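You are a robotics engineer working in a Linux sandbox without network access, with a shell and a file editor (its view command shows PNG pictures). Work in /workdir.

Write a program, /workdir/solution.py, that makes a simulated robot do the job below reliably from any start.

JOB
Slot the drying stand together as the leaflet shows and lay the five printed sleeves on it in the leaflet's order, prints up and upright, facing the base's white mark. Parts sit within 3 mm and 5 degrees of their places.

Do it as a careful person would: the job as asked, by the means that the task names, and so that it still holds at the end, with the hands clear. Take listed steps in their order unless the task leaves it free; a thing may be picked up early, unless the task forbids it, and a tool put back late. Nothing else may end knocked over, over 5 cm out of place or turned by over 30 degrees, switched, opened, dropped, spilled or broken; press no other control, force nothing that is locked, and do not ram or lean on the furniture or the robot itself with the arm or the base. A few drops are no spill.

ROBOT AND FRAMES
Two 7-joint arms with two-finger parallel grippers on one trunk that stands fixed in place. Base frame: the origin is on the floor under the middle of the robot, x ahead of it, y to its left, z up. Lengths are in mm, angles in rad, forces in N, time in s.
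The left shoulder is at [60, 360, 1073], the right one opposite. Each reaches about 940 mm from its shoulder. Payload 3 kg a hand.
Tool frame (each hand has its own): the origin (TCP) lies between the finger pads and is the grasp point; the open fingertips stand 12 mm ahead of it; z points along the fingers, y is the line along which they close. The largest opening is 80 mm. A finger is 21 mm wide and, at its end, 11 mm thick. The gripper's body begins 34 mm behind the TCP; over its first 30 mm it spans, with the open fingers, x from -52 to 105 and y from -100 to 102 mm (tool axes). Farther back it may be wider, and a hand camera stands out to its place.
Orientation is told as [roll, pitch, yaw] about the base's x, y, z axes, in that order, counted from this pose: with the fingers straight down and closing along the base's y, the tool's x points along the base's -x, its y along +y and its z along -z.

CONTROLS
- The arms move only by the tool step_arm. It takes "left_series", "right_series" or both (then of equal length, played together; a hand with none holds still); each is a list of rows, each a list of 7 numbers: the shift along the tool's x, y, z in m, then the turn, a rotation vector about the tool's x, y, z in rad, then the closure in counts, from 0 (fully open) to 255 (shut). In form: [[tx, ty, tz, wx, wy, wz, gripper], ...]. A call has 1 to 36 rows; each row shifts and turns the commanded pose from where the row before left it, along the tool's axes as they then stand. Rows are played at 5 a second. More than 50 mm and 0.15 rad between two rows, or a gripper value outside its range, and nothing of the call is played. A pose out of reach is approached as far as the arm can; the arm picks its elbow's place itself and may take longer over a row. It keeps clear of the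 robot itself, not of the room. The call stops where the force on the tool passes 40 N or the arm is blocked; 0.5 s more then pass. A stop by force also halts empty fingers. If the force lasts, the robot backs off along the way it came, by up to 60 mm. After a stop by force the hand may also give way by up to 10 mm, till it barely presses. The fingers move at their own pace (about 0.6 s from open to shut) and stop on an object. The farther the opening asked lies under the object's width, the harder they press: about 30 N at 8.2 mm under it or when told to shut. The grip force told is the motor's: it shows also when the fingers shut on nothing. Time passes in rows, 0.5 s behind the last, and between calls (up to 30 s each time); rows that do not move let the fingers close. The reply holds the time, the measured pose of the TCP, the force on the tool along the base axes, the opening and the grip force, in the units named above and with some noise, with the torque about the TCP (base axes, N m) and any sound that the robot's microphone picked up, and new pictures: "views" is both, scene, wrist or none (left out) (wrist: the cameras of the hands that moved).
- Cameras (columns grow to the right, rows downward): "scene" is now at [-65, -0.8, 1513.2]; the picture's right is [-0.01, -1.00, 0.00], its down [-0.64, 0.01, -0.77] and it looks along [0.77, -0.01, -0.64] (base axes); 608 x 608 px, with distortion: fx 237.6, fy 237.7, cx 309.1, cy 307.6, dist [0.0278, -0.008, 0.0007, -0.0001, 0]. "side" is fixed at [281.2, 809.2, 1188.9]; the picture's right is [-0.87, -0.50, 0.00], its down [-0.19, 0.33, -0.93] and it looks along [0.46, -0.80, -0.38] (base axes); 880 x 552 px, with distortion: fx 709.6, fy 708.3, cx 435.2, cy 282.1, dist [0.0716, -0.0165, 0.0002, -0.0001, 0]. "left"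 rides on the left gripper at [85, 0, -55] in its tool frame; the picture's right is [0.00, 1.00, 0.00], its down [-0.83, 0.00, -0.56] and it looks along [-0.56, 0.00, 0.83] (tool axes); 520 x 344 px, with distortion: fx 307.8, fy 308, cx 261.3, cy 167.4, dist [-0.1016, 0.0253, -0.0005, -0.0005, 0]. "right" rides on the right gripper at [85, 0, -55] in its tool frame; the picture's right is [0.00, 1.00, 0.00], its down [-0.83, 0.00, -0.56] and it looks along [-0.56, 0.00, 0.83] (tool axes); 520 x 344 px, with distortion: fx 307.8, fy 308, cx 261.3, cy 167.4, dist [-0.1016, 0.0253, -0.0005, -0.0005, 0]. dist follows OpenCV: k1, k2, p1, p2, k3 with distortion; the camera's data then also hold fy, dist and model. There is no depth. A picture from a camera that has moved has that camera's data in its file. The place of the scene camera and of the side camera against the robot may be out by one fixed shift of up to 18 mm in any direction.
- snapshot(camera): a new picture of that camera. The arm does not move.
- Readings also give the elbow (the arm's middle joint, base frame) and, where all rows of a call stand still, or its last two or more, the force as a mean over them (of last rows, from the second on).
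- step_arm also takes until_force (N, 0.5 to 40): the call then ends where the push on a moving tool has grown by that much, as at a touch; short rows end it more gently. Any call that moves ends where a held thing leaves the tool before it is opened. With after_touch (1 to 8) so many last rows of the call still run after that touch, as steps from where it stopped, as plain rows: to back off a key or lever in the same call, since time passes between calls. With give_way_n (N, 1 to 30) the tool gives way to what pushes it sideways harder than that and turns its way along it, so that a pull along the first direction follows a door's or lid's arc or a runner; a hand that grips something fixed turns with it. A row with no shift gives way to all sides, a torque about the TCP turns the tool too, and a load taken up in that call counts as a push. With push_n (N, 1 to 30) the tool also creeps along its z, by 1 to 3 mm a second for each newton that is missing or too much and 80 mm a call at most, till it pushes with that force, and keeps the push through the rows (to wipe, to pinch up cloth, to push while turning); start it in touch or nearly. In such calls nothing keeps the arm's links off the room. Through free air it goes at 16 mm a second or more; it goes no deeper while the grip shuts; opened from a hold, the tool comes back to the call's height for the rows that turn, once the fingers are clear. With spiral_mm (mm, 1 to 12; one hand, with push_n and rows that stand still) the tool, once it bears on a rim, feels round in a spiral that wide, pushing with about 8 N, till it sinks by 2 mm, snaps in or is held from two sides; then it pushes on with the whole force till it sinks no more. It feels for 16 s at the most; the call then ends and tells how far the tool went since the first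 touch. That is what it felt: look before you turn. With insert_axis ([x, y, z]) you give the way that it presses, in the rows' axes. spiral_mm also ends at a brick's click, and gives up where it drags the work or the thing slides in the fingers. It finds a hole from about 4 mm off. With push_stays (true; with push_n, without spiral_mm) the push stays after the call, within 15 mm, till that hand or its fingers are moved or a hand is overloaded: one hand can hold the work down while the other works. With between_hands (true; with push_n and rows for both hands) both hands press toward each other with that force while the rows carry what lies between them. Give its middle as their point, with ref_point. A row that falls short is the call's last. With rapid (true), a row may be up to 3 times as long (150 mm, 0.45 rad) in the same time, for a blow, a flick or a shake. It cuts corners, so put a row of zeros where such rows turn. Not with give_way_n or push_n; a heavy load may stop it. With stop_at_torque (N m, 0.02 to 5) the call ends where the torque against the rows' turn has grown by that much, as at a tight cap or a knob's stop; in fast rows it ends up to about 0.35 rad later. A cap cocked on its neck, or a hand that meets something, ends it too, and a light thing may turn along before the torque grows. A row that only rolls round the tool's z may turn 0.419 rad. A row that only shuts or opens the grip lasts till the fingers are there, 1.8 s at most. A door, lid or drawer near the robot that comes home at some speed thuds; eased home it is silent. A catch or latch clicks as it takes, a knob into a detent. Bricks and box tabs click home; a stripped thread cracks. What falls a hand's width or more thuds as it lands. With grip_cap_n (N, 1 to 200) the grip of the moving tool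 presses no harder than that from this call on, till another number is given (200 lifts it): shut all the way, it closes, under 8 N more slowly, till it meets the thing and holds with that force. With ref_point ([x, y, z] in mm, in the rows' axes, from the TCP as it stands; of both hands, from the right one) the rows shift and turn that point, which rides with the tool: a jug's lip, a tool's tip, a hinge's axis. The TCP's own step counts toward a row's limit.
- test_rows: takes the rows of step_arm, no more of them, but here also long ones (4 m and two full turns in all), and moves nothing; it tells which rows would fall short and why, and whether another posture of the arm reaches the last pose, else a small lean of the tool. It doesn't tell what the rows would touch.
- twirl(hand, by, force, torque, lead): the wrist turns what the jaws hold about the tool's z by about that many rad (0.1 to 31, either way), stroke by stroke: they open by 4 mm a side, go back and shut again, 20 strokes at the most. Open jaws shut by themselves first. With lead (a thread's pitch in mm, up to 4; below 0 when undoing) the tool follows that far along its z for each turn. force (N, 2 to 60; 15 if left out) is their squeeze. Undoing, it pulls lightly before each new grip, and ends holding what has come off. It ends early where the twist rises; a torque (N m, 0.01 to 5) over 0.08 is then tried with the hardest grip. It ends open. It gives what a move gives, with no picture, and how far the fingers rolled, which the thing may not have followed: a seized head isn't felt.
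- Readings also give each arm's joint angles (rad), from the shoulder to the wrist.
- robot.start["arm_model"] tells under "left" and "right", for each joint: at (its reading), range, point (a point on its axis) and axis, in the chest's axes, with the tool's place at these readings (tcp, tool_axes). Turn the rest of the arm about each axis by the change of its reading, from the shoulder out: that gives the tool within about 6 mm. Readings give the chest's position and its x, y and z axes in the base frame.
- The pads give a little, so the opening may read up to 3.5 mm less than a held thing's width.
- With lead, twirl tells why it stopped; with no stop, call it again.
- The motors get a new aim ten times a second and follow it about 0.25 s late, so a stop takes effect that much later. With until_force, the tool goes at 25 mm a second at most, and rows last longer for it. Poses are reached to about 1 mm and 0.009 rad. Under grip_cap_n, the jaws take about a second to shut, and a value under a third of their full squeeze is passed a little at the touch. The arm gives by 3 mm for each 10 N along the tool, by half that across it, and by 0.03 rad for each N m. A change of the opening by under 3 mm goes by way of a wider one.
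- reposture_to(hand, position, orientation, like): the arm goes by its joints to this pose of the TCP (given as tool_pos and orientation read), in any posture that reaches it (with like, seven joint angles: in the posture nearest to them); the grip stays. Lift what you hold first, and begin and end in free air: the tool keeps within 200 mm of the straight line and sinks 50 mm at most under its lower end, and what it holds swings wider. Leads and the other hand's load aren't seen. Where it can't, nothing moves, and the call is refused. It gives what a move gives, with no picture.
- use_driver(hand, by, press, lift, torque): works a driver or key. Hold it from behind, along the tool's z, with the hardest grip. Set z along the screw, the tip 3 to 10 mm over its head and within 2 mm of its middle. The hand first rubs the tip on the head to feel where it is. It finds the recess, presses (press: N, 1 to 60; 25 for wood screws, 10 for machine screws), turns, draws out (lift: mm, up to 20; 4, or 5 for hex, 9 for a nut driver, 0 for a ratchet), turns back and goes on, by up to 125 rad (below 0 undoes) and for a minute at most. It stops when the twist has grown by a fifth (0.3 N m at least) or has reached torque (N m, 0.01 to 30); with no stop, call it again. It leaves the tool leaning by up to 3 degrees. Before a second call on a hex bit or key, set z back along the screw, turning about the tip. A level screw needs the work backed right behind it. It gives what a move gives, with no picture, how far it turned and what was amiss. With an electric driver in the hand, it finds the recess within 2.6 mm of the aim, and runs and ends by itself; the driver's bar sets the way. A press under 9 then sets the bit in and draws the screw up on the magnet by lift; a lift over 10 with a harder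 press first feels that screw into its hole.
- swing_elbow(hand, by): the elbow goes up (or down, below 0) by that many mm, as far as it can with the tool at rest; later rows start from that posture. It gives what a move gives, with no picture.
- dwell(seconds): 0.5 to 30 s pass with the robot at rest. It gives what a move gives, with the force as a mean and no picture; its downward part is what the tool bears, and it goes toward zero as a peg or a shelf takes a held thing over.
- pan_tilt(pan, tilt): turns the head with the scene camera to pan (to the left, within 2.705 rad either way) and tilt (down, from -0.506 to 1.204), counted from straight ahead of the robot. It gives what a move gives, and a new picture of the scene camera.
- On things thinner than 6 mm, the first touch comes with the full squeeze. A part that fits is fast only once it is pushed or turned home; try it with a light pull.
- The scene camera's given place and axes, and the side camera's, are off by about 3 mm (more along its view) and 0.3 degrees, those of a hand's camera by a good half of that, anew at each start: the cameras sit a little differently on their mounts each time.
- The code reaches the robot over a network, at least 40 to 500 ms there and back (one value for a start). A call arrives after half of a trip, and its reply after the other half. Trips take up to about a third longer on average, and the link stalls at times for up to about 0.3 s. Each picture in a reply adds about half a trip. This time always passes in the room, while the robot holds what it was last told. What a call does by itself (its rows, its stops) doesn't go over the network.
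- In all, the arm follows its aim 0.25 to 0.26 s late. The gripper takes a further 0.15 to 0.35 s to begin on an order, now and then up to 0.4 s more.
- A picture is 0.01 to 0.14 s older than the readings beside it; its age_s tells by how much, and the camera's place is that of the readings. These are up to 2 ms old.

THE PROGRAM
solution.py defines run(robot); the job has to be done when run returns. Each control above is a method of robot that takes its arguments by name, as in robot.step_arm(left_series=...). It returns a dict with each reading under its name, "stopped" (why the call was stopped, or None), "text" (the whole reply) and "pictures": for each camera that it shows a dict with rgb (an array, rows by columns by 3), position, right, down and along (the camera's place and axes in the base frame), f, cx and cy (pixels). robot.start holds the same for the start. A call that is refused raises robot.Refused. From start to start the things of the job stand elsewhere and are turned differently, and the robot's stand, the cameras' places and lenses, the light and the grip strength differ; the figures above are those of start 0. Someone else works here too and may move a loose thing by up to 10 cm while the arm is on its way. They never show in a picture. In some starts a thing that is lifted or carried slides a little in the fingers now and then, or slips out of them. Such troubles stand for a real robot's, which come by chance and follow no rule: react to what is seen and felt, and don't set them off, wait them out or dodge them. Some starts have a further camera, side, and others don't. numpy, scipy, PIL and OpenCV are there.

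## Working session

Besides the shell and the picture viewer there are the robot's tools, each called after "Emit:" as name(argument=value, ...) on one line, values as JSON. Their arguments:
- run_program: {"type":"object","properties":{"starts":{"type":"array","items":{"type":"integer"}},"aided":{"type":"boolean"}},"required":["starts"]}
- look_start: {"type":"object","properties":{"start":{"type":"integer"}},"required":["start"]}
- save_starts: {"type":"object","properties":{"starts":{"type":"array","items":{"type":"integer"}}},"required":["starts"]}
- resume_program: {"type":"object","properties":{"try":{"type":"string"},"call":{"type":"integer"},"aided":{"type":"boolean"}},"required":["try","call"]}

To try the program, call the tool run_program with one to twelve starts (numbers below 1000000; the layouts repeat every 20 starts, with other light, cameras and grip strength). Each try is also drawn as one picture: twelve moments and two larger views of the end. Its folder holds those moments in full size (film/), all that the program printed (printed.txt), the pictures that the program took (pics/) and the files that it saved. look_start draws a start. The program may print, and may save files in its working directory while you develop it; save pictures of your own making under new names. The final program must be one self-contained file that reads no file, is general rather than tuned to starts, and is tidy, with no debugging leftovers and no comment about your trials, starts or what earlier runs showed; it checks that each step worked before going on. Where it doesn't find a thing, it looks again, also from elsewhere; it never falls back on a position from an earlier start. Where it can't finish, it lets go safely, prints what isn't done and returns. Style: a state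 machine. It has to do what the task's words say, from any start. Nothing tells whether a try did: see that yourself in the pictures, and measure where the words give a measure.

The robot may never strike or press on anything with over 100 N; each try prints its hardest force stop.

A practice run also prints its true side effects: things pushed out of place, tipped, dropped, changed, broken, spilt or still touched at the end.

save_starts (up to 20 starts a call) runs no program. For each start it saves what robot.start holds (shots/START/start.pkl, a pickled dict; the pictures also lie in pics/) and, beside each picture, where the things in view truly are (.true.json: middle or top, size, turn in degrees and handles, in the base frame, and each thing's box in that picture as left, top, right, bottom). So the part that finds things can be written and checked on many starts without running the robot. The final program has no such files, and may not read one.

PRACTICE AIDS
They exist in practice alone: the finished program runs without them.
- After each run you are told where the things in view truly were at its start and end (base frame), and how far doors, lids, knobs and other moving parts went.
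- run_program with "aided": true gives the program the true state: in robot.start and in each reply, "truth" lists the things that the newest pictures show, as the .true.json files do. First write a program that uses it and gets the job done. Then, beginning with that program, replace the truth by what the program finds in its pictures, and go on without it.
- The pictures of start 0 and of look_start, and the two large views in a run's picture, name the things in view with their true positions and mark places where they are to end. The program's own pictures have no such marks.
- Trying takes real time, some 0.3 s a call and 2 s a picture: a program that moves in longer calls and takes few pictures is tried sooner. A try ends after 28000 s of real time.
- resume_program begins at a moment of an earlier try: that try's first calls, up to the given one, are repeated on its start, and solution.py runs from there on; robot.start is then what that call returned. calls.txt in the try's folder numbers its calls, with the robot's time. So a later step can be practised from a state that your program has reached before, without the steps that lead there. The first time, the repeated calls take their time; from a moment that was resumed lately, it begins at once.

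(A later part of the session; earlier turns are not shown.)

```bash
cd /workdir && sed -n 808,830p solution.py && sed -n 1130,1560p solution.py
```

```text
        elbow = np.array(self.readings[self.name + "_elbow"])
        with contextlib.suppress(self.robot.Refused):
            if self.elbow(self.wrist(self.tool))[2] - elbow[2] > 50:
                self.readings.update(self.robot.swing_elbow(hand=self.name, by=300))
            angles = self.better_posture(self.tool, *self.linkage.follow(self.angles, self.tool))
            if angles is not None:
                self.readings.update(self.robot.reposture_to(
                    hand=self.name, position=self.readings[self.name + "_tool_pos"],
                    orientation=self.readings[self.name + "_orientation"], like=angles.tolist()))
        self.trust_readings(1.0)

    def settle(self, goal, within):
        """Goes to a pose and corrects what the readings show to be left over."""
        for _ in range(5):
            self.move(goal, stride=15)
            distance, angle = apart(self.tool, goal)
            if distance < within and angle < within / 130:
                break
            self.trust_readings(0.6)

    def feel(self, goal, force, stride=3.0):
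        """Creeps toward a pose till it is there or meets something; tells whether it met something."""
        return bool(self.play(self.path([goal], stride, 0.03), until_force=force))
        if np.linalg.norm(error) < 20:
            self.head.bias, self.leaflet.pose = shift(*error) @ self.head.bias, shift(*-error) @ self.leaflet.pose
        return True

    def read_leaflet(self):
        panel = apply(self.leaflet.pose, [*PANEL[:2], 0])
        for hand in self.nearest_first(panel):
            facing = hand.side * wrap(heading(self.leaflet.pose) + np.pi / 2 - hand.bearing(panel))
            for view in self.tour(hand, panel, [(facing, 35, 270), (facing, 30, 350), (0, 40, 300), (0, 30, 430)]):
                order = order_on(view, self.leaflet)
                if order:
                    return order
        return None

    def follow_stand(self, views):
        """Brings the poses of the base and the parts on it up to date; tells whether the views show them."""
        frame = [self.base] + [part for part in self.fixed if part.name in SLATS]
        others = [thing for thing in self.things if thing not in frame]
        known = Body("stand", Cluster(frame), self.base.pose)
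        stand, share = best_fit(views, known, [known.pose], [1, 1, 0, 0, 0, 0.008], others, reaches=(3, 2, 2))
        if share < 0.55:
            stand, share = locate(views, known, known.pose, 130, np.radians(range(-45, 45)), 2, SLIDING, others, 2)
        if share > 0.5:
            self.move_stand(stand.pose)
        return share > 0.5

    def refit(self, views, part, play):
        """Brings the pose of a part that may have been nudged up to date; tells whether the views show it."""
        nudges = [(0, 0), (0, -2.5), (0, 2.5), (0, -5), (0, 5), (-5, 0), (5, 0)]
        found, share = best_fit(views, part, [part.pose @ shift(*nudge) for nudge in nudges], play, self.besides(part))
        shown = share > max(0.7 - 0.04 * self.setbacks, 0.5) and not other_ink(views, found, self.besides(part))
        if shown:
            part.pose = found.pose
        return shown

    def measure_hold(self, hand, views):
        """Finds how a part really sits in the fingers, from the other hand's view and the hand's own."""
        part, tool, others = hand.load, hand.tool, self.besides(hand.load)
        views, axes = [views[0], views[1].close_up()], np.abs(hand.hold[:3, :3]).T
        play = np.r_[axes @ [3, 0.3, 3], axes @ [0.01 if hand.span == SLAT_THICKNESS else 0.08, 0.05, 0.003]]
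        starts = [tool @ shift(z=slide) @ turn("y", pitch) @ hand.hold
                  for slide in (0, 4, 8) for pitch in (0, -0.07, 0.07)]
        pads = tool @ turn("x", np.pi / 2)
        starts += [place for _, place in search(views[:1], part, pads, 30, np.radians(np.arange(-30, 30.1, 0.5)), 1, 2)]
        found, share = best_fit(views, part, starts, play, others)
        found, share = best_fit(views, part, [found.pose @ shift(x) for x in (0, -4, 4, -9, 9)], play, others)
        if share > 0.5:
            part.pose, hand.hold = found.pose, inverse(tool) @ found.pose
        return share > 0.5

    # Parts that wait in their rack or on their board.

    def resting(self, name, point):
        if name in SLATS:
            return Body(name, SLATS[name], self.level(point, RACK_LEVEL))
        return Body(name, SLEEVE, self.level(point, BOARD_LEVEL))

    def hints(self, name, view):
        """Places where the head's picture shows something like that part, the likeliest first."""
        part = self.resting("guard" if name in SLATS else name, self.base.pose[:3, 3])
        finds = [part.at(place) for _, place in search([view], part, part.pose, 620, ALL_ROUND, 3, 24)]
        finds = [find for find in finds if self.base.distance(find.middle - [0, 0, 40]) > 5
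                 and find.middle[0] > self.base.middle[0] - 220]
        if name in HUES:
            finds.sort(key=lambda find: {name: 0, None: 2}.get(ink_of([view], find), 1))
        spots = []
        for find in finds:
            if all(np.linalg.norm(find.middle - spot) > 150 for spot in spots):
                spots.append(find.middle)
        return spots[:3]

    def take_stock(self, views, name, spot):
        """Notes the parts of that family which the views show at rest near a spot, and returns the new ones."""
        finds, taken = [], []
        for kind in SLATS if name in SLATS else [name]:
            part = self.resting(kind, spot)
            angles = np.radians(np.arange(0, 180 if kind in ("bearer", "guard") else 360, 1.0))
            finds += [(score, part.at(place)) for score, place in search(views, part, part.pose, 240, angles, 2, 14)]
        finds = [find for score, find in sorted(finds, key=lambda entry: -entry[0]) if score > 0.25]
        for _ in range(3):
            fresh = []
            for find in finds:
                if gap([find], self.things + taken + fresh) > 3:
                    fresh.append(find)
            finds, others = [find for find in finds if find not in fresh], self.things + taken + fresh
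            for find in fresh:
                rest = [other for other in others if other is not find]
                find.pose = best_fit(views, find, either_way(find), RESTING, rest)[0].pose
                find.name = ink_of(views, find, self.things) if name in HUES else find.name
            taken += [find for find in fresh
                      if find.name and np.all(np.greater(agreement(views, find, others), (0.6, 60)))]
        inks = [find.name for find in taken if find.shape is SLEEVE]
        self.loose = [part for part in self.loose if part.name not in inks] + taken
        return taken

    # Parts that have fallen or been moved, and may lie any way up.

    def lose(self, part, *spots):
        self.loose = [other for other in self.loose if other is not part]
        self.lost = [(part, spot) for spot in spots or [part.middle]] + self.lost

    def lose_gone(self, views):
        """Gives up the poses of the loose parts that the views no longer show, and returns those parts."""
        moved = [part for part in self.loose if gone(views, part, self.things) or other_ink(views, part, self.things)]
        for part in moved:
            self.lose(part)
        return moved

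    def inspect(self, name, spot):
        views = self.views_of(spot, 3)
        self.lose_gone(views)
        return self.take_stock(views, name, spot)

    def seek(self, part, spot):
        """Looks for a lost part near a spot, and for what has moved with it; returns it if it is there."""
        views = self.views_of(self.level(spot, 10)[:3, 3], 4)
        self.follow_stand(views)
        found = self.pick_out(views, part, spot)
        moved = self.lose_gone(views)
        if moved:
            families = {other.shape is SLEEVE: other.name for other in moved}
            taken = [find for name in families.values() for find in self.take_stock(views, name, spot)]
            found = (found or next((find for find in taken if find.name == part.name), None)
                     or self.pick_out(views, part, spot))
        if found:
            self.lost = [entry for entry in self.lost if entry[0] is not part]
        return found

    def pick_out(self, views, part, spot):
        def near(points):
            heights = points[..., 2] - self.table
            return (np.linalg.norm(points[..., :2] - spot[:2], axis=-1) < 300) & (heights > 2) & (heights < 138)

        def possible(body):
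            core, parts = 0.6 * body.points + 0.4 * body.middle, self.fixed + self.loose
            return (np.mean(self.base.distance(core) < -3) < 0.05
                    and all(np.mean(thing.distance(core) < 1) < 0.15 for thing in parts + [self.leaflet])
                    and (body.points[:, 2].min() < self.table + 28 or gap([body], [self.base] + parts) < 8)
                    and (part.name in SLATS or ink_of(views, body, self.things) == part.name)
                    and agreement(views, body, self.things)[1] > 75 * len(views))

        sketches, finds = [Strokes(view, self.things) for view in views], []
        for edge in straight_edges(sketches, near, 30):
            poses = poses_on_edge(part.shape, edge)
            poses = poses[(poses[:, 2, 2] > -0.6) & (np.abs(poses[:, 2, 0]) < 0.6)]
            poses = poses[(poses[:, 2, :3] @ part.shape.points[::9].T + poses[:, 2, 3:]).min(axis=1) > self.table - 6]
            scores = stroke_scores(sketches, part.shape, poses)
            finds += [(scores[index], part.at(poses[index])) for index in np.argsort(-scores)[:6]]
        starts = [part.pose]
        for _, find in sorted(finds, key=lambda find: -find[0]):
            if (len(starts) < 12 and all(np.dot(apart(find.pose, start), [1, 50]) > 8 for start in starts)
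                    and possible(find)):
                starts.append(find.pose)
        found, _ = best_fit(views, part, starts, FALLEN, self.things, reaches=(6, 5, 4, 3, 3, 2, 2))
        found, share = best_fit(views, part, either_way(found), FALLEN, self.things)
        if share < 0.6 or not possible(found):
            return None
        self.loose.append(found)
        for neighbour in self.loose[:-1]:
            if gap([neighbour], [found]) < 30:
                self.refit(views, neighbour, RESTING)
        return found

# ---------------------------------------------------------------------------- planning

# A grip: the tool's pose in the part's frame before and after the fingers shut, the part's width between them,
# their opening on the way in, and how far they reach over the part.
Grip = namedtuple("Grip", "cost tool held span width overlap")
# A plan: the goal is the part's pose in the base's frame.  With no place, the part is held out for the other hand.
Plan = namedtuple("Plan", "hand grip place goal")
# A shove: shut fingers at the tool pose move the part by a way, pressing on top of it or pushing from behind.
Shove = namedtuple("Shove", "hand part tool way on_top")
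LAYING_TILT = np.radians(8)
HOVER = 30.0


class Place:
    """Where a part belongs: its possible poses in the base's frame, and how far it sinks in on its way there."""

    def __init__(self, name, poses, depth):
        self.name, self.poses, self.depth = name, poses, depth
        self.shape, self.part = SLATS.get(name, SLEEVE), None

    def nearest_pose(self, base, part):
        return min((base.pose @ goal for goal in self.poses), key=lambda goal: apart(goal, part.pose)[1])

    def miss(self, base, part):
        """How far a part is off this place, along and about its own axes."""
        middle = shift(*part.shape.middle)
        return to_twist(inverse(self.nearest_pose(base, part) @ middle) @ part.pose @ middle)

    def takes(self, base, part):
        miss = self.miss(base, part)
        return part.name == self.name and np.linalg.norm(miss[:3]) < 2.2 and np.linalg.norm(miss[3:]) < 0.07


def slat_places():
    steps = (("bearer", [shift(0, y, -TAB_DEPTH) for y in SLOTS], TAB_DEPTH),
             ("rail", [shift(x, 0, 8) @ turn("z", np.pi / 2) for x in (-70, 70)], 28.0),
             ("guard", [shift(x, 0, 8) @ turn("z", np.pi / 2) for x in (-133, 133)], 28.0))
    return [Place(name, [spot] if name == "rail" else [spot, spot @ HALF_TURN], depth)
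            for name, spots, depth in steps for spot in spots]


def sleeve_places(order):
    return [Place(name, [shift(0, valley, 8 + VALLEY_HEIGHT) @ turn("x", SLOPE) @ shift(y=SLEEVE.high[1])], 22.0)
            for name, valley in zip(order, VALLEYS)]


def let_go_pose(goal, shape):
    """Where a part is let go.  A sleeve is held a little flatter than its slope, which keeps the palm off the stand."""
    if shape is not SLEEVE:
        return goal
    edge = shift(y=SLEEVE.high[1])
    return goal @ shift(y=0.7) @ edge @ turn("x", -LAYING_TILT) @ inverse(edge)


def grip_sites(shape, face):
    """Yields where the fingers can take a shape, from above or from a face: a frame on its surface, the width and
    height of what comes between them, and the depths that the TCP may go to."""
    if shape is SLEEVE:
        for x in (0, 16, -15, 31, -30, 46, -45):
            yield shift(x, 0, 3), 44.0, 3.0, (-1.5, -4, -7.5)
    elif face:
        for x in (72, -78, 126, -126, 22, -28) if shape is RAIL else (48, -48, 80, -80, 115, -115):
            bottom, top = shape.section(x, 16)
            frame = shift(x, face * SLAT_THICKNESS / 2, (bottom + top) / 2) @ turn("x", -face * np.pi / 2)
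            yield frame, top - bottom, SLAT_THICKNESS, (0, -4.5, -7)
    else:
        for x in VALLEYS[:-1] - 17 if shape is RAIL else range(-75, 76, 15):
            yield shift(x, 0, shape.section(x, 16)[1]), SLAT_THICKNESS, 24.0, (10, 7, 4, 0)


@functools.lru_cache(None)
def rolled_grips(shape, face, roll):
    """The grips on a shape with the hand rolled about its length by so many degrees."""
    found, sine, cosine = [], np.sin(np.radians(abs(roll))), np.cos(np.radians(roll))
    for site, span, height, depths in grip_sites(shape, face):
        rights_it = span < height
        for depth, tilt, flip in itertools.product(depths, range(-35, 36, 7), (0, np.pi)):
            overlap = 12 + depth - (0 if rights_it else span / 2 * sine)
            stance = turn("y", np.radians(tilt)) @ turn("z", flip) @ FINGERS_DOWN
            tool = site @ shift(z=-depth) @ turn("x", np.radians(roll)) @ stance
            # A sleeve is best taken with a ring of its print under the hand's camera.
            off_centre = abs(site[0, 3] - (16 if shape is SLEEVE and tool[0, 0] > 0 else 0))
            if overlap > 3 and (rights_it or max(abs(roll), abs(tilt) - 5) <= 16):
                cost = 0.4 * off_centre + abs(tilt) + (1.5 if rights_it else 3) * abs(roll) - 2 * depth
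                found.append(Grip(cost, tool, site @ shift(z=-depth) @ stance if rights_it else tool, span,
                                  span * cosine + height * sine + (6 if rights_it else 9), overlap))
    return found


def grips(part, edgewise=False, askew=True):
    """The ways to take a part from above: a slat by its faces or edgewise, a sleeve by its long edges."""
    face = np.sign(part.pose[2, 1]) * edgewise
    upright = np.degrees(np.arctan2(*(part.pose @ turn("x", -face * np.pi / 2))[2, 1:3] * [-1, 1]))
    rolls = np.unique(4 * np.round(np.clip([0, -8, 8, upright / 2, upright], -24, 24) / 4)) if askew else [0]
    return [grip for roll in rolls for grip in rolled_grips(part.shape, face, roll)
            if part.pose[2, :3] @ grip.tool[:3, 2] < -0.45]


def fits_in(bench, hand, tool, width, part):
    """Whether the hand has room at a pose, where only its fingers may touch the part or the table."""
    solids = gripper(tool, width)
    lowest = [solid.points[:, 2].min() - bench.table for solid in solids]
    return (min(lowest[:2]) > -2 and min(lowest[2:]) > 22 and gap(solids[2:], [part]) > 2
            and gap(solids, bench.besides(part) + bench.bumps) > 1.2 and bench.roomy(hand, tool, tool[:3, 3]))


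def takes_hold(bench, hand, part, grip):
    """Whether the hand has room for a grip and the fingers can shut with nothing else between them."""
    tool, others = part.pose @ grip.tool, bench.besides(part)
    righted = part.at(raised(tool @ inverse(grip.held), 10))
    return (fits_in(bench, hand, tool, grip.width, part) and gap(gripper(tool, grip.span)[:2], others) > 0
            and (np.allclose(grip.tool, grip.held) or gap([righted], others) > -1))


def may_fit(bench, part, choice):
    """A quick test of many grips at once, on a few points of the hand; it rules out most that do not fit."""
    solids = gripper(np.eye(4), 0)
    probes = np.vstack([solid.points[::11] for solid in solids])
    sides = np.concatenate([np.sign(solid.middle[1].round()) * np.ones(len(solid.points[::11])) for solid in solids])
    points = np.array([apply(part.pose @ grip.tool, probes + np.outer(sides, [0, grip.width / 2, 0]))
                       for grip in choice])
    clearance = [points[..., 2] - bench.table + np.where(sides, 2, -22)]
    clearance += [thing.distance(points) for thing in bench.besides(part) if thing.distance(part.middle) < 200]
    return np.min(clearance, axis=(0, 2)) > 0


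def lets_go(bench, tool, grip, part):
    """Whether the hand has room to open at a pose."""
    return gap(gripper(tool, grip.span + 9), bench.besides(part)) > 1.2


def leeway(hand, tool):
    """The arm's slack at a pose and on the way down to it."""
    return min(hand.slack(tool), hand.slack(raised(tool, 110)))


def strain(hand, tools):
    """A cost for poses near the limits of the arm; infinite beyond them."""
    slack = min(leeway(hand, tool) for tool in tools)
    spins = [abs(hand.attitude(tool)[0] + hand.side * np.pi / 4) for tool in tools]
    return 0.3 * max(30 - slack, 0) + sum(spins) if slack > 0 else np.inf


def takings(bench, hand, part, choice, vary, useful=lambda grip: True):
    """Yields the grips with which a hand can get at a part, the best first; vary shuffles that order somewhat."""
    ranked = sorted(((grip.cost + vary * np.random.rand(), grip) for grip in choice), key=lambda entry: entry[0])
    for first in range(0, len(ranked), 60):
        batch = ranked[first:first + 60]
        batch = [(cost + strain(hand, [part.pose @ grip.tool]), grip)
                 for cost, grip in itertools.compress(batch, may_fit(bench, part, [grip for _, grip in batch]))
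                 if hand.slack(part.pose @ grip.tool) > 0 and useful(grip)]
        for cost, grip in sorted(batch, key=lambda entry: entry[0]):
            if np.isfinite(cost) and takes_hold(bench, hand, part, grip):
                yield grip


def deliveries(bench, hand, part, place, giver=(), vary=0):
    """Yields the plans by which a hand takes a part to a place; giver: the solids of a hand that holds it out."""
    def useful(grip):
        return any(hand.slack(rest @ grip.held) > 0 for rest in rests)

    rests = [bench.base.pose @ let_go_pose(goal, part.shape) for goal in place.poses]
    for grip in takings(bench, hand, part, grips(part, askew=not giver), vary, useful):
        solids = gripper(part.pose @ grip.tool, grip.width)
        if gap(solids, giver) > 12 and gap(solids[2:3], giver[2:3]) > 28:
            for cost, index in sorted((strain(hand, [rest @ grip.held]), index) for index, rest in enumerate(rests)):
                tool = rests[index] @ grip.held
                if np.isfinite(cost) and hand.reaches(tool) and lets_go(bench, tool, grip, part):
                    yield Plan(hand, grip, place, place.poses[index])


def passes(bench, hand, part, places, vary=0):
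    """Yields the plans by which a hand takes a slat that lies flat and holds it out for the other hand."""
    for grip in itertools.islice(takings(bench, hand, part, grips(part, edgewise=True), vary), 12):
        for lean in (45, 60):
            frame = bench.level(bench.base.middle, 175) @ turn("x", -hand.side * np.radians(lean))
            turned = max((frame @ turn("z", spin) @ FINGERS_DOWN @ inverse(grip.held) for spin in (0, np.pi)),
                         key=lambda place: place[2, 2])
            offer = pose(turned[:3, :3], frame[:3, 3]) @ shift(*-part.shape.middle)
            giver, before = gripper(offer @ grip.held, grip.width + 8), part.pose
            part.pose = offer
            works = hand.reaches(offer @ grip.held) and any(
                next(deliveries(bench, bench.other(hand), part, place, giver), None) for place in places)
            part.pose = before
            if works:
                yield Plan(hand, grip, None, inverse(bench.base.pose) @ offer)


def routes(bench, part, places, vary):
    """Yields the plans that bring a part to one of these places; each hand leaves the other's best place for last."""
    giver = next((hand for hand in bench.hands if hand.load is part), None)
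    hands = [bench.other(giver)] if giver else bench.nearest_first(part.middle)
    solids = gripper(giver.tool, giver.opening + 9) if giver else []
    for hand in hands:
        for place in sorted(places, key=lambda place: -np.linalg.norm(
                place.nearest_pose(bench.base, part)[:3, 3] - bench.other(hand).shoulder)):
            yield from itertools.islice(deliveries(bench, hand, part, place, solids, vary), 8)
    if part.name in SLATS and not giver:
        for hand in hands:
            yield from itertools.islice(passes(bench, hand, part, places, vary), 8)


def first_in_reach(bench, part, plans):
    """The first of these plans that the arm confirms it can follow."""
    for plan in plans:
        ends = part.pose @ plan.grip.tool, bench.base.pose @ let_go_pose(plan.goal, part.shape) @ plan.grip.held
        stations = [raised(tool, by) for tool in ends for by in (110, 0, 110)]
        if bench.other(plan.hand).load is part:
            bench.park(plan.hand)
            stations = [ends[0] @ shift(z=-140), ends[0]]
        bench.park(bench.other(plan.hand))
        if plan.hand.can_follow(stations):
            return plan
    return None


def plan_watch(bench, hand, tools):
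    """Poses from which the other hand sees this one's part well while it works at the given poses, the best first."""
    watcher, options = bench.other(hand), []
    target = raised(tools[0] @ hand.hold, 20) @ shift(*hand.load.shape.middle)
    enough = (0, 0.1, 0.75) if hand.load.shape is SLEEVE else (0, 0.5, 0)
    busy = np.vstack([hand.balls(tool) for tool in tools])
    for azimuth, elevation, distance in itertools.product(range(-180, 180, 15), (32, 42, 55), (260, 310, 380)):
        tool = vantage(target[:3, 3], np.radians(azimuth), np.radians(elevation), distance)
        if bench.roomy(watcher, tool, target[:3, 3]) and ball_gap(watcher.balls(tool), busy) > 45:
            squareness = np.minimum(np.abs((tool @ CAMERA)[:3, 2] @ tools[0][:3, :3]), enough).sum()
            options.append((distance / 400 - 3 * squareness + apart(tool, watcher.home)[0] / 500, tool))
    return [tool for _, tool in sorted(options, key=lambda option: option[0])]


def shove_spots(part, way):
    """Yields where the fingertips can bear on a part: a cost, the spot, and whether it is on top of the part."""
    frame = shift(*part.middle) @ turn("z", np.arctan2(way[1], way[0]))
    points = apply(inverse(frame), part.points)
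    if part.shape is not SLEEVE:
        ends = points[:, 1].min() - 3, points[:, 1].max() + 3
        for aside, depth in itertools.product((0, -8, 8, -16, 16, *ends), (18, 7)):
            lane = points[np.abs(points[:, 1] - aside) < 8]
            if len(lane):
                level = max(lane[lane[:, 0] < lane[:, 0].min() + 30, 2].max() - depth, lane[:, 2].min() + 2.5)
                behind = np.min(lane[:, 0] - 0.5 * np.maximum(lane[:, 2] - level, 0)) - 17
                yield abs(aside) - depth, apply(frame, [behind, aside, level]), False
    if abs(part.pose[2, 2 if part.shape is SLEEVE else 1]) > 0.6:
        for x in (0, -50, 50, -100, 100):
            column = apply(part.pose, part.shape.middle + [x, 0, 0]) + np.outer(np.arange(0, 40, 0.5), UP)
            yield 20 + abs(x), column[np.argmax(part.distance(column) > 0)], True


def plan_shove(bench, part, way):
    """How shut fingers best move a part by a horizontal way, or None."""
    options, forward = [], np.arctan2(way[1], way[0])
    for (cost, spot, on_top), hand, lean, spin in itertools.product(
            shove_spots(part, way), bench.hands, (0, 15, 30), np.radians(range(0, 360, 45))):
        leaning = turn("z", hand.bearing(spot)) @ turn("y", -np.radians(lean)) @ turn("z", -hand.bearing(spot))
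        tool = shift(*spot) @ leaning @ turn("z", forward + spin) @ FINGERS_DOWN @ shift(z=-12)
        stroke = way if on_top else way + 8 * unit(way)
        effort = cost + lean + strain(hand, [tool, shift(*stroke) @ tool])
        options.append((effort, Shove(hand, part, tool, stroke, on_top)))
    for cost, shove in sorted(options, key=lambda option: option[0]):
        tools = [shift(*shove.way * share) @ shove.tool for share in (0, 0.25, 0.5, 0.75, 1)]
        lift = 3 if shove.on_top else 0
        if np.isfinite(cost) and all(fits_in(bench, shove.hand, raised(tool, lift), 0, part) for tool in tools):
            bench.park(bench.other(shove.hand))
            if shove.hand.can_follow([raised(tools[0], 110), tools[0], tools[-1]]):
                return shove
    return None
```

```bash
cd /workdir && sed -n 1560,1964p solution.py
```

```text
def handiness(bench, part):
    """How well a part lies within the reach of either arm, up to a comfortable margin."""
    return min(max(leeway(hand, shift(*part.middle) @ FINGERS_DOWN) for hand in bench.hands), 30)


def plan_clearing(bench, part, places, vary):
    """A shove that brings a part to where a hand can take it, or first gets another part out of its way.

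    If no shove is sure to do that, the one is made that gives the part the most room.
    """
    start, along, doubtful = part.pose, unit(part.pose[:3, 0] * [1, 1, 0]), []
    futile = [unit(way) for spot, way in bench.shoves if np.linalg.norm(spot - part.middle) < 10]
    ways = [length * way for way in (along, -along, np.cross(along, UP), -np.cross(along, UP))
            if all(way @ tried < 0.8 for tried in futile) for length in (30, 50, 70, 95)]
    for way in sorted(ways, key=lambda way: np.linalg.norm(way) + 0.3 * way[0] + vary * np.random.rand()):
        swept = [part.at(shift(*way * share + 1.5 * UP) @ start) for share in (0.33, 0.67, 1)]
        struck = [thing for thing in bench.besides(part) if gap(swept, [thing]) < min(gap([part], [thing]), 0) - 0.8]
        toward_edge = swept[-1].middle[0] < min(part.middle[0] - 10, bench.base.middle[0] - 100)
        if (toward_edge or handiness(bench, swept[-1]) < handiness(bench, part) - 5
                or any(thing not in bench.loose or thing.shape is not SLEEVE for thing in struck)):
            continue
        # The part is tried out at its new place, with what lies in its way moved along.
        for body in [part] + struck:
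            body.pose = shift(*way) @ body.pose
        works = next(routes(bench, part, places, 0), None)
        for body in [part] + struck:
            body.pose = shift(*-way) @ body.pose
        foremost = max([part] + struck, key=lambda body: body.middle @ way)
        shove = works and plan_shove(bench, foremost, way)
        if shove:
            return shove
        if not works:
            doubtful.append((gap(swept[-1:], bench.besides(part)) + handiness(bench, swept[-1]), foremost, way))
    doubtful.sort(key=lambda option: -(option[0] // 10))
    return next(filter(None, (plan_shove(bench, body, way) for _, body, way in doubtful)), None)


def needed_draw(bench, part, places, slack):
    """How far the stand has to come toward the robot for a part to reach one of these places with some slack."""
    hand = bench.nearest_first(part.middle)[0]
    options = [(bench.base.pose @ let_go_pose(goal, part.shape) @ grip.held, grip) for grip in grips(part, askew=False)
               if leeway(hand, part.pose @ grip.tool) > 0 for place in places for goal in place.poses]
    tools = [tool for tool, grip in sorted(options, key=lambda option: -leeway(hand, option[0]))[:60]
             if takes_hold(bench, hand, part, grip) and lets_go(bench, tool, grip, part)]
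    return next((draw for draw in range(0, 120, 4)
                 if any(leeway(hand, shift(-draw) @ tool) > slack for tool in tools)), 0)


def plan_draw(bench, way):
    """The hand, the seated slat and the grip by which the stand is pulled along a way without turning, or None."""
    options = []
    for hand, part in itertools.product(bench.hands, [part for part in bench.fixed if part.name in SLATS]):
        for grip in itertools.islice(takings(bench, hand, part, grips(part, askew=False), 0), 4):
            tool = part.pose @ grip.tool
            lever = abs(np.cross(unit(way), tool[:3, 3] - bench.base.middle)[2])
            options.append((lever + grip.cost + strain(hand, [tool, shift(*way) @ tool]), hand, part, grip))
    cost, *best = min(options, key=lambda option: option[0], default=[np.inf])
    return best if np.isfinite(cost) else None

# ---------------------------------------------------------------------------- the job

State = Enum("State", "SURVEY CALIBRATE READ CHOOSE FIND PLAN DRAW SHOVE PICK CARRY ALIGN SEAT CHECK PUT_BACK REVIEW "
                      "RECOVER LEAVE DONE")
PATIENCE = 12


class Job:
    """Each state is a method that does its step, checks it and returns the next state."""

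    def __init__(self, robot):
        self.bench = Bench(robot)
        self.places = []
        self.part = self.route = self.push = None
        self.origin = None    # the tool pose at which the part in hand can be put back
        self.astray = None    # the part that has just got away and is still to be sought
        self.drawn = 0.0      # how far the stand has been drawn toward the robot
        self.to_draw = 0.0    # how far it is to be drawn next

    def run(self):
        state = State.SURVEY
        while state is not State.DONE:
            try:
                state = getattr(self, state.name.lower())()
            except (Setback, self.bench.robot.Refused) as setback:
                self.count_setback(f"{state.name.lower()}: {setback}")
                state = State.DONE if state is State.LEAVE else State.RECOVER
            if self.bench.setbacks >= PATIENCE and state in (State.RECOVER, State.PUT_BACK, State.SHOVE):
                print("too many setbacks in a row")
                state = State.LEAVE
        missing = [place.name for place in self.places if place.part is None] if self.places else ["everything"]
        print("not done: " + ", ".join(missing) if missing else "all done")

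    def count_setback(self, what):
        print(what)
        self.bench.setbacks += 1

    @property
    def step(self):
        """The empty places of the leaflet's first unfinished step."""
        empty = [place for place in self.places if place.part is None]
        return [place for place in empty if place.name == empty[0].name]

    @property
    def goal(self):
        """Where the part is to be let go."""
        return self.bench.base.pose @ let_go_pose(self.route.goal, self.part.shape)

    def tool_over_goal(self, height):
        return raised(self.goal, height) @ inverse(self.route.hand.hold)

    def lose(self, part, *spots):
        self.bench.lose(part, *spots)
        self.astray = part

    def survey(self):
        for attempt in range(len(HEAD_LOOKS)):
            view = self.bench.overview(attempt)
            if self.bench.spot_base(view) and self.bench.spot_leaflet(view):
                return State.READ if self.places else State.CALIBRATE
        raise Setback("the base and the leaflet are not to be seen")

    def calibrate(self):
        if not self.bench.calibrate():
            raise Setback("the hands' views of the base do not agree")
        return State.READ

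    def read(self):
        order = self.bench.read_leaflet()
        if not order:
            raise Setback("the leaflet cannot be read")
        self.places, self.bench.setbacks = slat_places() + sleeve_places(order), 0
        return State.CHOOSE

    def choose(self):
        """Ticks off what sits in its place and turns to the next step."""
        bench = self.bench
        for place, part in itertools.product(self.step, list(bench.loose)):
            if place.takes(bench.base, part):
                part.pose, place.part, self.bench.setbacks = place.nearest_pose(bench.base, part), part, 0
                bench.bumps, bench.shoves = [], []
                bench.loose.remove(part)
                bench.fixed.append(part)
                if part.name in SLATS and self.step and self.step[0].shape is SLEEVE:
                    self.to_draw = -self.drawn
                return State.CHOOSE
        if self.to_draw:
            return State.DRAW
        if not self.step:
            return State.REVIEW
        return State.PLAN if not self.astray and self.waiting() else State.FIND

    def waiting(self):
        return [part for part in self.bench.loose if part.name == self.step[0].name]

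    def find(self):
        """Seeks what has got away where it may have come to lie, then all over the bench."""
        bench, name, astray = self.bench, self.step[0].name, self.astray
        for part, spot in [entry for entry in bench.lost if entry[0] is astray or entry[0].name == name][:5]:
            self.part = bench.seek(part, spot)
            if self.part:
                break
        self.astray = None
        if self.waiting():
            return State.CHOOSE
        for spot in bench.hints(name, bench.overview()):
            found = bench.inspect(name, spot)
            middle = np.mean([part.middle for part in found] or [spot], axis=0)
            if np.linalg.norm(middle - spot) > 50:
                bench.inspect(name, middle)
            if self.waiting():
                return State.CHOOSE
        raise Setback(f"no {name} is to be seen")

    def plan(self):
        bench, vary = self.bench, 8 * self.bench.setbacks
        if self.part not in self.waiting():
            self.part = min(self.waiting(), key=lambda part: np.linalg.norm(part.middle - bench.base.middle))
        part = self.part
        miss = self.step[0].miss(bench.base, part)
        if part.shape is SLEEVE and np.linalg.norm(miss[1:3]) < 2 and np.linalg.norm(miss[3:]) < 0.07:
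            self.push = plan_shove(bench, part, -miss[0] * unit(part.pose[:3, 0] * [1, 1, 0]))
            if self.push and self.bench.setbacks < 4:
                return State.SHOVE
        route = first_in_reach(bench, part, routes(bench, part, self.step, vary))
        if route:
            self.route = route
            return State.PICK
        if all(hand.load is None for hand in bench.hands):
            self.to_draw = needed_draw(bench, part, self.step, 8 + vary / 2)
            if self.to_draw:
                return State.DRAW
            self.push = plan_clearing(bench, part, self.step, vary)
            if self.push:
                return State.SHOVE
        raise Setback(f"the {part.name} cannot be taken to its place")

    def draw(self):
        """Pulls the stand by one of its slats: nearer if a place is out of reach, and back when the slats are in."""
        bench, way = self.bench, np.array([-self.to_draw, 0.0, 0.0])
        option = plan_draw(bench, way)
        if option is None:
            self.to_draw = 0.0
            raise Setback("the stand cannot be drawn")
        hand, part, grip = option
        hand.width = grip.width
        bench.travel(hand, part.pose @ grip.tool @ shift(z=-80))
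        if not bench.follow_stand([bench.look(hand)]):
            raise Setback("the stand is not to be made out")
        if not hand.close_in(part, grip):
            raise Setback(f"the fingers have met something beside the {part.name}")
        hand.jaws(0)
        start, self.to_draw = hand.tool, 0.0
        for _ in range(4):
            if not hand.feel(shift(*way) @ start, 25, stride=5):
                break
        self.drawn += start[0, 3] - hand.tool[0, 3]
        bench.move_stand(shift(hand.tool[0, 3] - start[0, 3]) @ bench.base.pose)
        hand.jaws(grip.width + 4)
        hand.move(hand.aim @ shift(z=-30), stride=10)
        if not bench.follow_stand(bench.views_of(bench.base.middle, 2)):
            raise Setback("the stand is not to be made out")
        return State.CHOOSE

    def shove(self):
        hand, part, tool, way, on_top = self.push
        hand.width = 0
        self.count_setback(f"shove: the {part.name} has to be moved")
        self.bench.travel(hand, raised(tool, 35))
        self.bench.shoves.append((part.middle, way))
        self.lose(part, part.middle + way)
        hand.settle(raised(tool, 25), within=1.5)
        if on_top:
            if not hand.feel(raised(tool, -12), 3):
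                raise Setback(f"the {part.name} is not under the fingers")
            hand.play(hand.path([shift(*way) @ hand.aim], 3), push_n=4, insert_axis=list(-hand.aim[2, :3]))
        else:
            if hand.feel(tool, 3):
                hand.move(raised(hand.aim, 1.5))
            hand.feel(shift(*way) @ hand.aim, 4, stride=5)
            hand.move(shift(*-4 * unit(way)) @ hand.aim)
        hand.move(raised(hand.aim, 35), stride=10)
        part.pose = shift(*way) @ part.pose
        return State.FIND

    def pick(self):
        bench, part, (hand, grip, _, _) = self.bench, self.part, self.route
        giver = bench.other(hand) if bench.other(hand).load is part else None
        hand.width = grip.width
        if giver:
            hand.fly([part.pose @ grip.tool @ shift(z=-140)])
        bench.travel(hand, part.pose @ grip.tool @ shift(z=-60))
        view = bench.look(hand)
        if giver and not bench.measure_hold(giver, [view, bench.look(giver)]):
            raise Setback(f"the {part.name} is not to be made out in the fingers")
        if not giver and not bench.refit([view], part, [1, 1, 0.5, 0.01, 0.003, 0.01]):
            self.lose(part)
            raise Setback(f"the {part.name} is not where it was")
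        if not hand.close_in(part, grip):
            if not giver:
                bench.bumps += [Body("bump", BUMP, finger.pose) for finger in gripper(hand.tool, hand.opening)[:2]]
                self.lose(part)
            raise Setback(f"the fingers have met something beside the {part.name}")
        hand.grasp(part, grip)
        if not hand.holding:
            raise Setback(f"the fingers have missed the {part.name}")
        if giver:
            self.origin = pose(self.tool_over_goal(0)[:3, :3], self.origin[:3, 3] + 40 * UP)
            giver.release(giver.opening + 12)
            giver.move(giver.aim @ shift(z=-30), giver.aim @ shift(z=-130), stride=15)
        else:
            self.origin = hand.aim
            hand.move(raised(hand.aim, 25), stride=8)
        return State.CARRY

    def carry(self):
        """Takes the part over its goal, and the other hand to where it can watch."""
        bench, (hand, _, place, _) = self.bench, self.route
        tools = [self.tool_over_goal(height) for height in ((0, 110, place.depth + HOVER) if place else (0,))]
        bench.travel(hand, tools[-1])
        watcher = bench.other(hand)
        watcher.width = 80
        options = plan_watch(bench, hand, tools)
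        for tool in options[bench.setbacks:] + options[:bench.setbacks]:
            stations = bench.route(watcher, tool)
            if not bench.crowded(watcher, stations) and watcher.can_follow(stations):
                watcher.fly(stations)
                break
        return State.ALIGN

    def align(self):
        bench, part, hand = self.bench, self.part, self.route.hand
        views = [bench.look(bench.other(hand)), bench.look(hand)]
        if not hand.holding or not bench.measure_hold(hand, views):
            raise Setback(f"the {part.name} is not to be made out in the fingers")
        if self.route.place is None:
            return State.PLAN
        before = bench.base.pose
        if not bench.follow_stand(views):
            raise Setback("the base is not to be made out")
        pitch = to_twist(hand.hold @ self.route.grip.held)[4]
        if (abs(pitch) > 0.16 or hand.slack(self.tool_over_goal(0)) < -5) and hand.reaches(self.origin):
            self.count_setback(f"align: the {part.name} cannot be seated with this grip")
            return State.PUT_BACK
        return State.SEAT if apart(before, bench.base.pose)[0] < 8 else State.CARRY

    def seat(self):
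        part, (hand, grip, place, _) = self.part, self.route
        if hand.feel(self.tool_over_goal(place.depth + 4), 5, stride=5):
            raise Setback(f"the {part.name} has met something above its place")
        hand.settle(self.tool_over_goal(place.depth + 3), within=0.8)
        if part.shape is SLEEVE:
            if not hand.feel(self.tool_over_goal(3.5), 4):
                hand.settle(self.tool_over_goal(3.5), within=0.8)
                hand.feel(self.tool_over_goal(0.3), 4)
        else:
            hand.feel(self.tool_over_goal(-2.5), 8)
            if part.pose[2, 3] - self.goal[2, 3] > 3 and hand.holding:
                hand.play([hand.aim] * 4, push_n=10, spiral_mm=2.5, insert_axis=list(-hand.aim[2, :3]))
        if part.pose[2, 3] - self.goal[2, 3] > 3 and hand.holding:
            raise Setback(f"the {part.name} does not go in")
        hand.release(grip.span + (9 if part.shape is SLEEVE else 6))
        hand.move(hand.aim @ shift(z=-25), stride=10)
        return State.CHECK

    def check(self):
        bench, part, (hand, _, place, goal) = self.bench, self.part, self.route
        hand.width = 80
        hand.move(raised(hand.aim, 85))
        views = [bench.look(bench.other(hand)), bench.look(hand)]
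        starts = [bench.base.pose @ goal, part.pose, part.pose @ HALF_TURN]
        part.pose = starts[0]
        bench.follow_stand(views)
        found, share = best_fit(views, part, starts, [3, 3, 3, 0.05, 0.03, 0.03], bench.besides(part),
                                reaches=(5, 4, 3, 2, 2))
        part.pose = found.pose
        if share < 0.6 or not place.takes(bench.base, part) or other_ink(views, part, bench.besides(part)):
            self.lose(part)
            raise Setback(f"the {part.name} is not seen to sit in its place")
        return State.CHOOSE

    def put_back(self):
        """Sets a part that sits badly in the fingers down where it came from, so that it can be taken anew."""
        hand = max(self.bench.hands, key=lambda hand: hand.holding)
        self.bench.travel(hand, raised(self.origin, 55))
        hand.feel(self.origin, 4, stride=5)
        hand.let_go()
        self.lose(self.part)
        return State.CHOOSE

    def review(self):
        """Looks over the guards and the sleeves, which rest on all the other parts, and takes up what has come out."""
        bench = self.bench
        views = bench.views_of(bench.level(bench.base.middle, 45)[:3, 3], 3)
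        if not bench.follow_stand(views):
            raise Setback("the stand is not to be made out")
        for place in [place for place in self.places if place.shape in (GUARD, SLEEVE)]:
            part = place.part
            found, share = best_fit(views, part, [part.pose], [2, 2, 2, 0.03, 0.02, 0.02], bench.besides(part))
            if gone(views, found, bench.besides(part)) or (share > 0.7 and not place.takes(bench.base, found)):
                bench.fixed.remove(part)
                place.part = None
                self.lose(part)
                raise Setback(f"the {part.name} has come out of its place")
        return State.LEAVE

    def recover(self):
        """Backs the hands away from the work and takes the job up where it can go on."""
        bench, part = self.bench, self.part
        holder = next((hand for hand in bench.hands if hand.holding), None)
        for hand in bench.hands:
            if hand is not holder:
                if hand.load is not None and holder is None and part in bench.loose:
                    # A fall is noticed a little late, so the part lies rather back along its way.
                    back = (self.origin[:3, 3] if self.origin is not None else part.middle) - part.middle
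                    ways = np.outer(np.minimum((100, 260, -30), np.linalg.norm(back)), unit(back))
                    self.lose(part, *(part.middle + ways))
                hand.let_go()
        if holder is None:
            return State.CHOOSE if self.places else State.SURVEY
        if holder is not self.route.hand:
            self.route = Plan(holder, None, None, inverse(bench.base.pose) @ part.pose)
        else:
            holder.play(holder.path([raised(holder.aim, 30)], 10))
        bench.park(bench.other(holder))
        return State.PUT_BACK if bench.setbacks % 3 == 0 and holder.reaches(self.origin) else State.CARRY

    def leave(self):
        """Puts a part that is still held back where it came from, or down where it is, and takes the hands away."""
        bench = self.bench
        for hand in sorted(bench.hands, key=lambda hand: hand.holding):
            with contextlib.suppress(Setback):
                if hand.holding and hand.reaches(self.origin):
                    self.put_back()
            if hand.holding:
                hand.feel(raised(hand.aim, bench.table - hand.aim[2, 3]), 4, stride=5)
            hand.let_go()
        for hand in bench.hands:
            with contextlib.suppress(Setback):
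                bench.park(hand)
        return State.DONE


def run(robot):
    Job(robot).run()
```

```bash
cd /workdir && ls runs/032_start180 runs/032_start180/film; ls runs/032_start180/pics | tail -150 | grep png | tr '\n' ' '; cat runs/032_start180/printed.txt; head -5 runs/032_start180/calls.txt | cut -c1-300; cat src/z_debug.py
```

```text
runs/032_start180:
calls.txt
film
film.png
pics
printed.txt
solution.py

runs/032_start180/film:
00_0s.png
01_53s.png
02_117s.png
03_188s.png
04_305s.png
05_472s.png
06_712s.png
07_912s.png
08_1127s.png
09_1290s.png
10_1635s.png
11_1895s.png
667_right.png 670_right.png 674_right.png 678_left.png 681_left.png 684_left.png 690_right.png 693_right.png 697_right.png 705_right.png 708_right.png 712_right.png 715_right.png 718_right.png 721_right.png 724_right.png 727_right.png 731_right.png 734_right.png 738_right.png 741_right.png 743_scene.png 747_right.png 751_right.png 754_right.png 760_left.png 763_left.png 767_left.png 772_right.png 776_right.png 779_right.png 786_right.png 789_right.png 793_right.png 796_right.png 799_right.png 802_right.png 806_right.png 809_right.png 812_right.png 815_right.png 820_right.png 823_right.png 825_scene.png 828_right.png 831_right.png 835_right.png 841_left.png 844_left.png 848_left.png 854_right.png 857_right.png 861_right.png 867_right.png 870_right.png 873_right.png 876_right.png 880_right.png 883_right.png 886_right.png 889_right.png 892_right.png 895_right.png 898_right.png 901_right.png 903_scene.png 906_right.png 909_right.png 912_right.png 916_left.png 919_left.png 922_left.png 926_right.png 929_right.png 932_right.png shove: the orange has to be moved
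shove: the orange has to be moved
shove: the purple has to be moved
seat: the purple does not go in
seat: the purple does not go in
seat: the purple does not go in
put_back: the purple has left the fingers
find: no purple is to be seen
find: no purple is to be seen
find: no purple is to be seen
find: no purple is to be seen
find: no purple is to be seen
too many setbacks in a row
not done: purple, green, orange
1 2.5 s step_arm
2 5.6 s step_arm
3 7.1 s pan_tilt
4 11.5 s test_rows
5 15.2 s step_arm


class Debug:
    def __init__(s): s.f = None; s.n = 0; s.last = {}; s.job = None; s.calls = 0
    def begin(s, robot):
        import time
        s.f = open('log.txt', 'w', buffering=1); s.robot = robot; s.t0 = time.time(); s.last = robot.start
        np.set_printoptions(suppress=True, linewidth=250, precision=3, legacy='1.25')
        for name in ('step_arm', 'snapshot', 'test_rows', 'pan_tilt', 'dwell', 'reposture_to', 'swing_elbow'):
            def wrapped(f=getattr(robot, name), name=name, **k):
                if name == 'step_arm': s.sabotage(k)
                r = f(**k); s.calls += 1
                for h in ('left', 'right'):
                    if h + '_elbow' in r and abs(r[h + '_elbow'][1]) > s.wide + 10: s.wide = abs(r[h + '_elbow'][1]); s.say('  ELBOW', h, r[h + '_elbow'])
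                if 'truth' in r and r['truth']: s.note(r['truth'])
                if name == 'step_arm': s.last = r
                if name == 'test_rows' and 'every row' not in r['text']: s.say('test_rows', r['text'][:200])
                return r
            setattr(robot, name, wrapped)
    BACK = (); backed = []; true = []; seen = {}; wide = 400; fresh = False; rng = None; DROP = 0.0; MOVE = 0.0; moved = None; dropped = None
    def sabotage(s, k):
        if not s.DROP or s.now is not State.CARRY or not s.fresh: return
        if s.rng is None: s.rng = np.random.default_rng(int(abs(s.robot.start['left_tool_pos'][0] * 10 + s.robot.start['right_force'][0] * 1000))); s.dropped = set(); s.first = s.rng.integers(0, 4)
        hand = s.job.route.hand; rows = k.get(hand.name + '_series'); n = len(s.job.bench.fixed)
        if not rows or len(rows) < 5: return
        s.fresh = False
        if n < s.first or n in s.dropped or (s.dropped and s.rng.random() > s.DROP): return
        s.dropped.add(n); at = int(s.rng.integers(0, min(len(rows) - 2, 4 if s.rng.random() < 0.75 else 99))); s.say('INJECT', s.job.part.name, at, len(rows))
        rows += [[0.] * 6 + rows[0][6:] for _ in range(6)]
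        for row in rows[at:at + 3]: row[6] = max(int((80 - hand.opening - 5) * 255 / 80), 0)
        del rows[at + 7:]
    def mover(s, job, state):
        if s.moved is None: s.mrng = np.random.default_rng(int(abs(s.robot.start['left_tool_pos'][0] * 10 + s.robot.start['right_force'][0] * 1000))); s.moved = set()
        b = job.bench; n = len(b.fixed); r = s.mrng
        if (n, state) in s.moved: return
        s.moved.add((n, state))
        if r.random() > s.MOVE * (1 if state is State.PICK else 0.3): return
        a = r.uniform(0, 7); d = r.uniform(15, 100); c = job.part.middle if state is State.PICK else b.base.middle
        M = shift(d * np.cos(a), d * np.sin(a)) @ shift(*c) @ turn('z', r.uniform(-0.3, 0.3)) @ shift(*-c)
        if state is State.CARRY: kind = 'stand'; b.move_stand(M @ b.base.pose)
        else:
            kind = r.choice(['one', 'all'])
            for p in b.loose:
                if p is job.part or (kind == 'all' and (p.shape is SLEEVE) == (job.part.shape is SLEEVE)): p.pose = M @ p.pose
        s.say('MOVER', kind, job.part.name, round(d), round(np.degrees(a)), round(np.degrees(heading(M))))
    def dump(s, tag, views, part=None, spot=None):
        if not s.f: return
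        import pickle
        b = s.job.bench; P = lambda bodies: [(x.name, x.pose) for x in bodies]
        pics = [({k: v for k, v in w.picture.items() if k != 'rgb'}, cv2.imencode('.png', np.uint8(w.picture['rgb']))[1], [h.mount for h in b.hands].index(w.mount), P(w.blockers)) for w in views]
        pickle.dump(dict(pics=pics, readings={k: v for k, v in b.hands[0].readings.items() if k != 'pictures'}, base=b.base.pose, leaflet=b.leaflet.pose, fixed=P(b.fixed), loose=P(b.loose),
                         hands=[(h.mount.bias, h.mount.seat, h.hold, h.span, h.width, h.load is not None) for h in b.hands], part=part and (part.name, part.pose), spot=spot, truth=s.true), open(f'd{s.calls:04d}_{tag}.pkl', 'wb'))
    def note(s, truth):
        s.true = truth
        for t in truth:
            old = s.seen.setdefault(t['name'], [])
            if old and s.calls > 40 and min(np.linalg.norm(np.array(t['centre']) - c) for c in old) > 2.5: s.say('  NEW', s.calls, t['name'], t['centre'], t.get('yaw'), t.get('tilt'))
            old.append(np.array(t['centre']))
    def say(s, *a):
        if s.f: print('  ', *a, file=s.f)
        else: print('  ', *a)
    def ps(s, P): return f"({P[0,3]:.1f},{P[1,3]:.1f},{P[2,3]:.1f}|{np.degrees(heading(P)):.1f},{np.degrees(np.arccos(np.clip(P[2,2],-1,1))):.1f})"
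    def tw(s, P): t = to_twist(P); return f"[{t[0]:.2f} {t[1]:.2f} {t[2]:.2f}|{np.degrees(t[3]):.2f} {np.degrees(t[4]):.2f} {np.degrees(t[5]):.2f}]"
    def state(s, job, state):
        import time
        s.job = job; s.now = state
        if state is State.CARRY: s.fresh = True
        if s.BACK and state is State.ALIGN and job.route.place and len(job.bench.fixed) in s.BACK and len(job.bench.fixed) not in s.backed:
            s.backed.append(len(job.bench.fixed)); job.route = job.route._replace(grip=job.route.grip._replace(held=job.route.grip.held @ turn('y', 0.3))); s.say('FORCED BACK')
        if s.MOVE and state in (State.PICK, State.CARRY): s.mover(job, state)
        print(f"{state.name} {job.step[0].name if job.step else ''} call={s.calls} t={s.last['t']} wall={time.time()-s.t0:.0f}", file=s.f)
    def played(s, hand, poses, options, reply):
        T = hand.tool; e = T[:3, 3] - poses[-1][:3, 3]; r = np.degrees(Rotation.from_matrix(T[:3, :3] @ poses[-1][:3, :3].T).as_rotvec())
        s.say(f"  #{s.calls} {hand.name} n={len(poses)-1} to {poses[-1][:3,3].round(1)} err {e.round(1)} {r.round(2)} F{reply[hand.name+'_force']} open {hand.opening} g{reply[hand.name+'_gripper_force']}", options or '', reply['stopped'] or '', reply['text'][:330].split('\n')[0] if 'push_n' in options else '', reply.get('sound') or '')
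    verbose = False
    def edge(s, edge, scores, poses):
        if s.verbose and len(scores): s.say('edge', edge.round().tolist(), len(scores), round(scores.max(), 2), s.ps(poses[scores.argmax()]))
    def truth(s, tag, body):
        c = body.middle
        near = sorted(s.true, key=lambda t: np.linalg.norm(np.array(t['centre']) - c))[:1]
        for t in near: s.say('truth', tag, t['name'], t['centre'], t['yaw'], t.get('tilt'), 'mine', c.round(1), s.ps(body.pose))
    def save(s, tag, im):
        s.n += 1
        cv2.imwrite(f'd{s.calls:04d}_{tag}.jpg', im[..., ::-1], [cv2.IMWRITE_JPEG_QUALITY, 88])
    def page(s, page, score, order):
        s.say('page', score, order); s.save('page', cv2.resize(page.clip(0, 255).astype(np.uint8), None, fx=3, fy=3))
    def show(s, tag, views, bodies, others=()):
        ims = []; scale = 1.5
        for view in views:
            im = cv2.resize((255 * (view.rgb / 255) ** 0.8).astype(np.uint8), None, fx=scale, fy=scale, interpolation=cv2.INTER_CUBIC)
            for b in bodies:
                idx, tr = visible_edges(view, b, [o for o in list(bodies) + list(others) if o.shape is not b.shape or apart(o.pose, b.pose)[0] > 8])
                if not len(idx): continue
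                px, n = edge_pixels(view, b, idx); off, st = nearest_edges(view, px, n, 2)
                for p, o, q, t in zip(px, off, st, tr):
                    c = (0, 255, 0) if abs(o) < 0.9 and q > view.faint else (255, 0, 0) if q > view.faint else (0, 80, 255)
                    cv2.circle(im, tuple(int(v) for v in np.round(((p + .5) * scale - .5) * 8)), 9 if t > .5 else 4, c, -1, cv2.LINE_AA, 3)
            ims.append(im[::-1, ::-1] if view.size[0] == 520 else im)
        if ims:
            if len(ims) > 2: ims += [ims[0] * 0] * (len(ims) % 2); s.save(tag, np.vstack([np.hstack(ims[i:i + 2]) for i in range(0, len(ims), 2)]))
            else: s.save(tag, np.hstack(ims))


debug = Debug()
```

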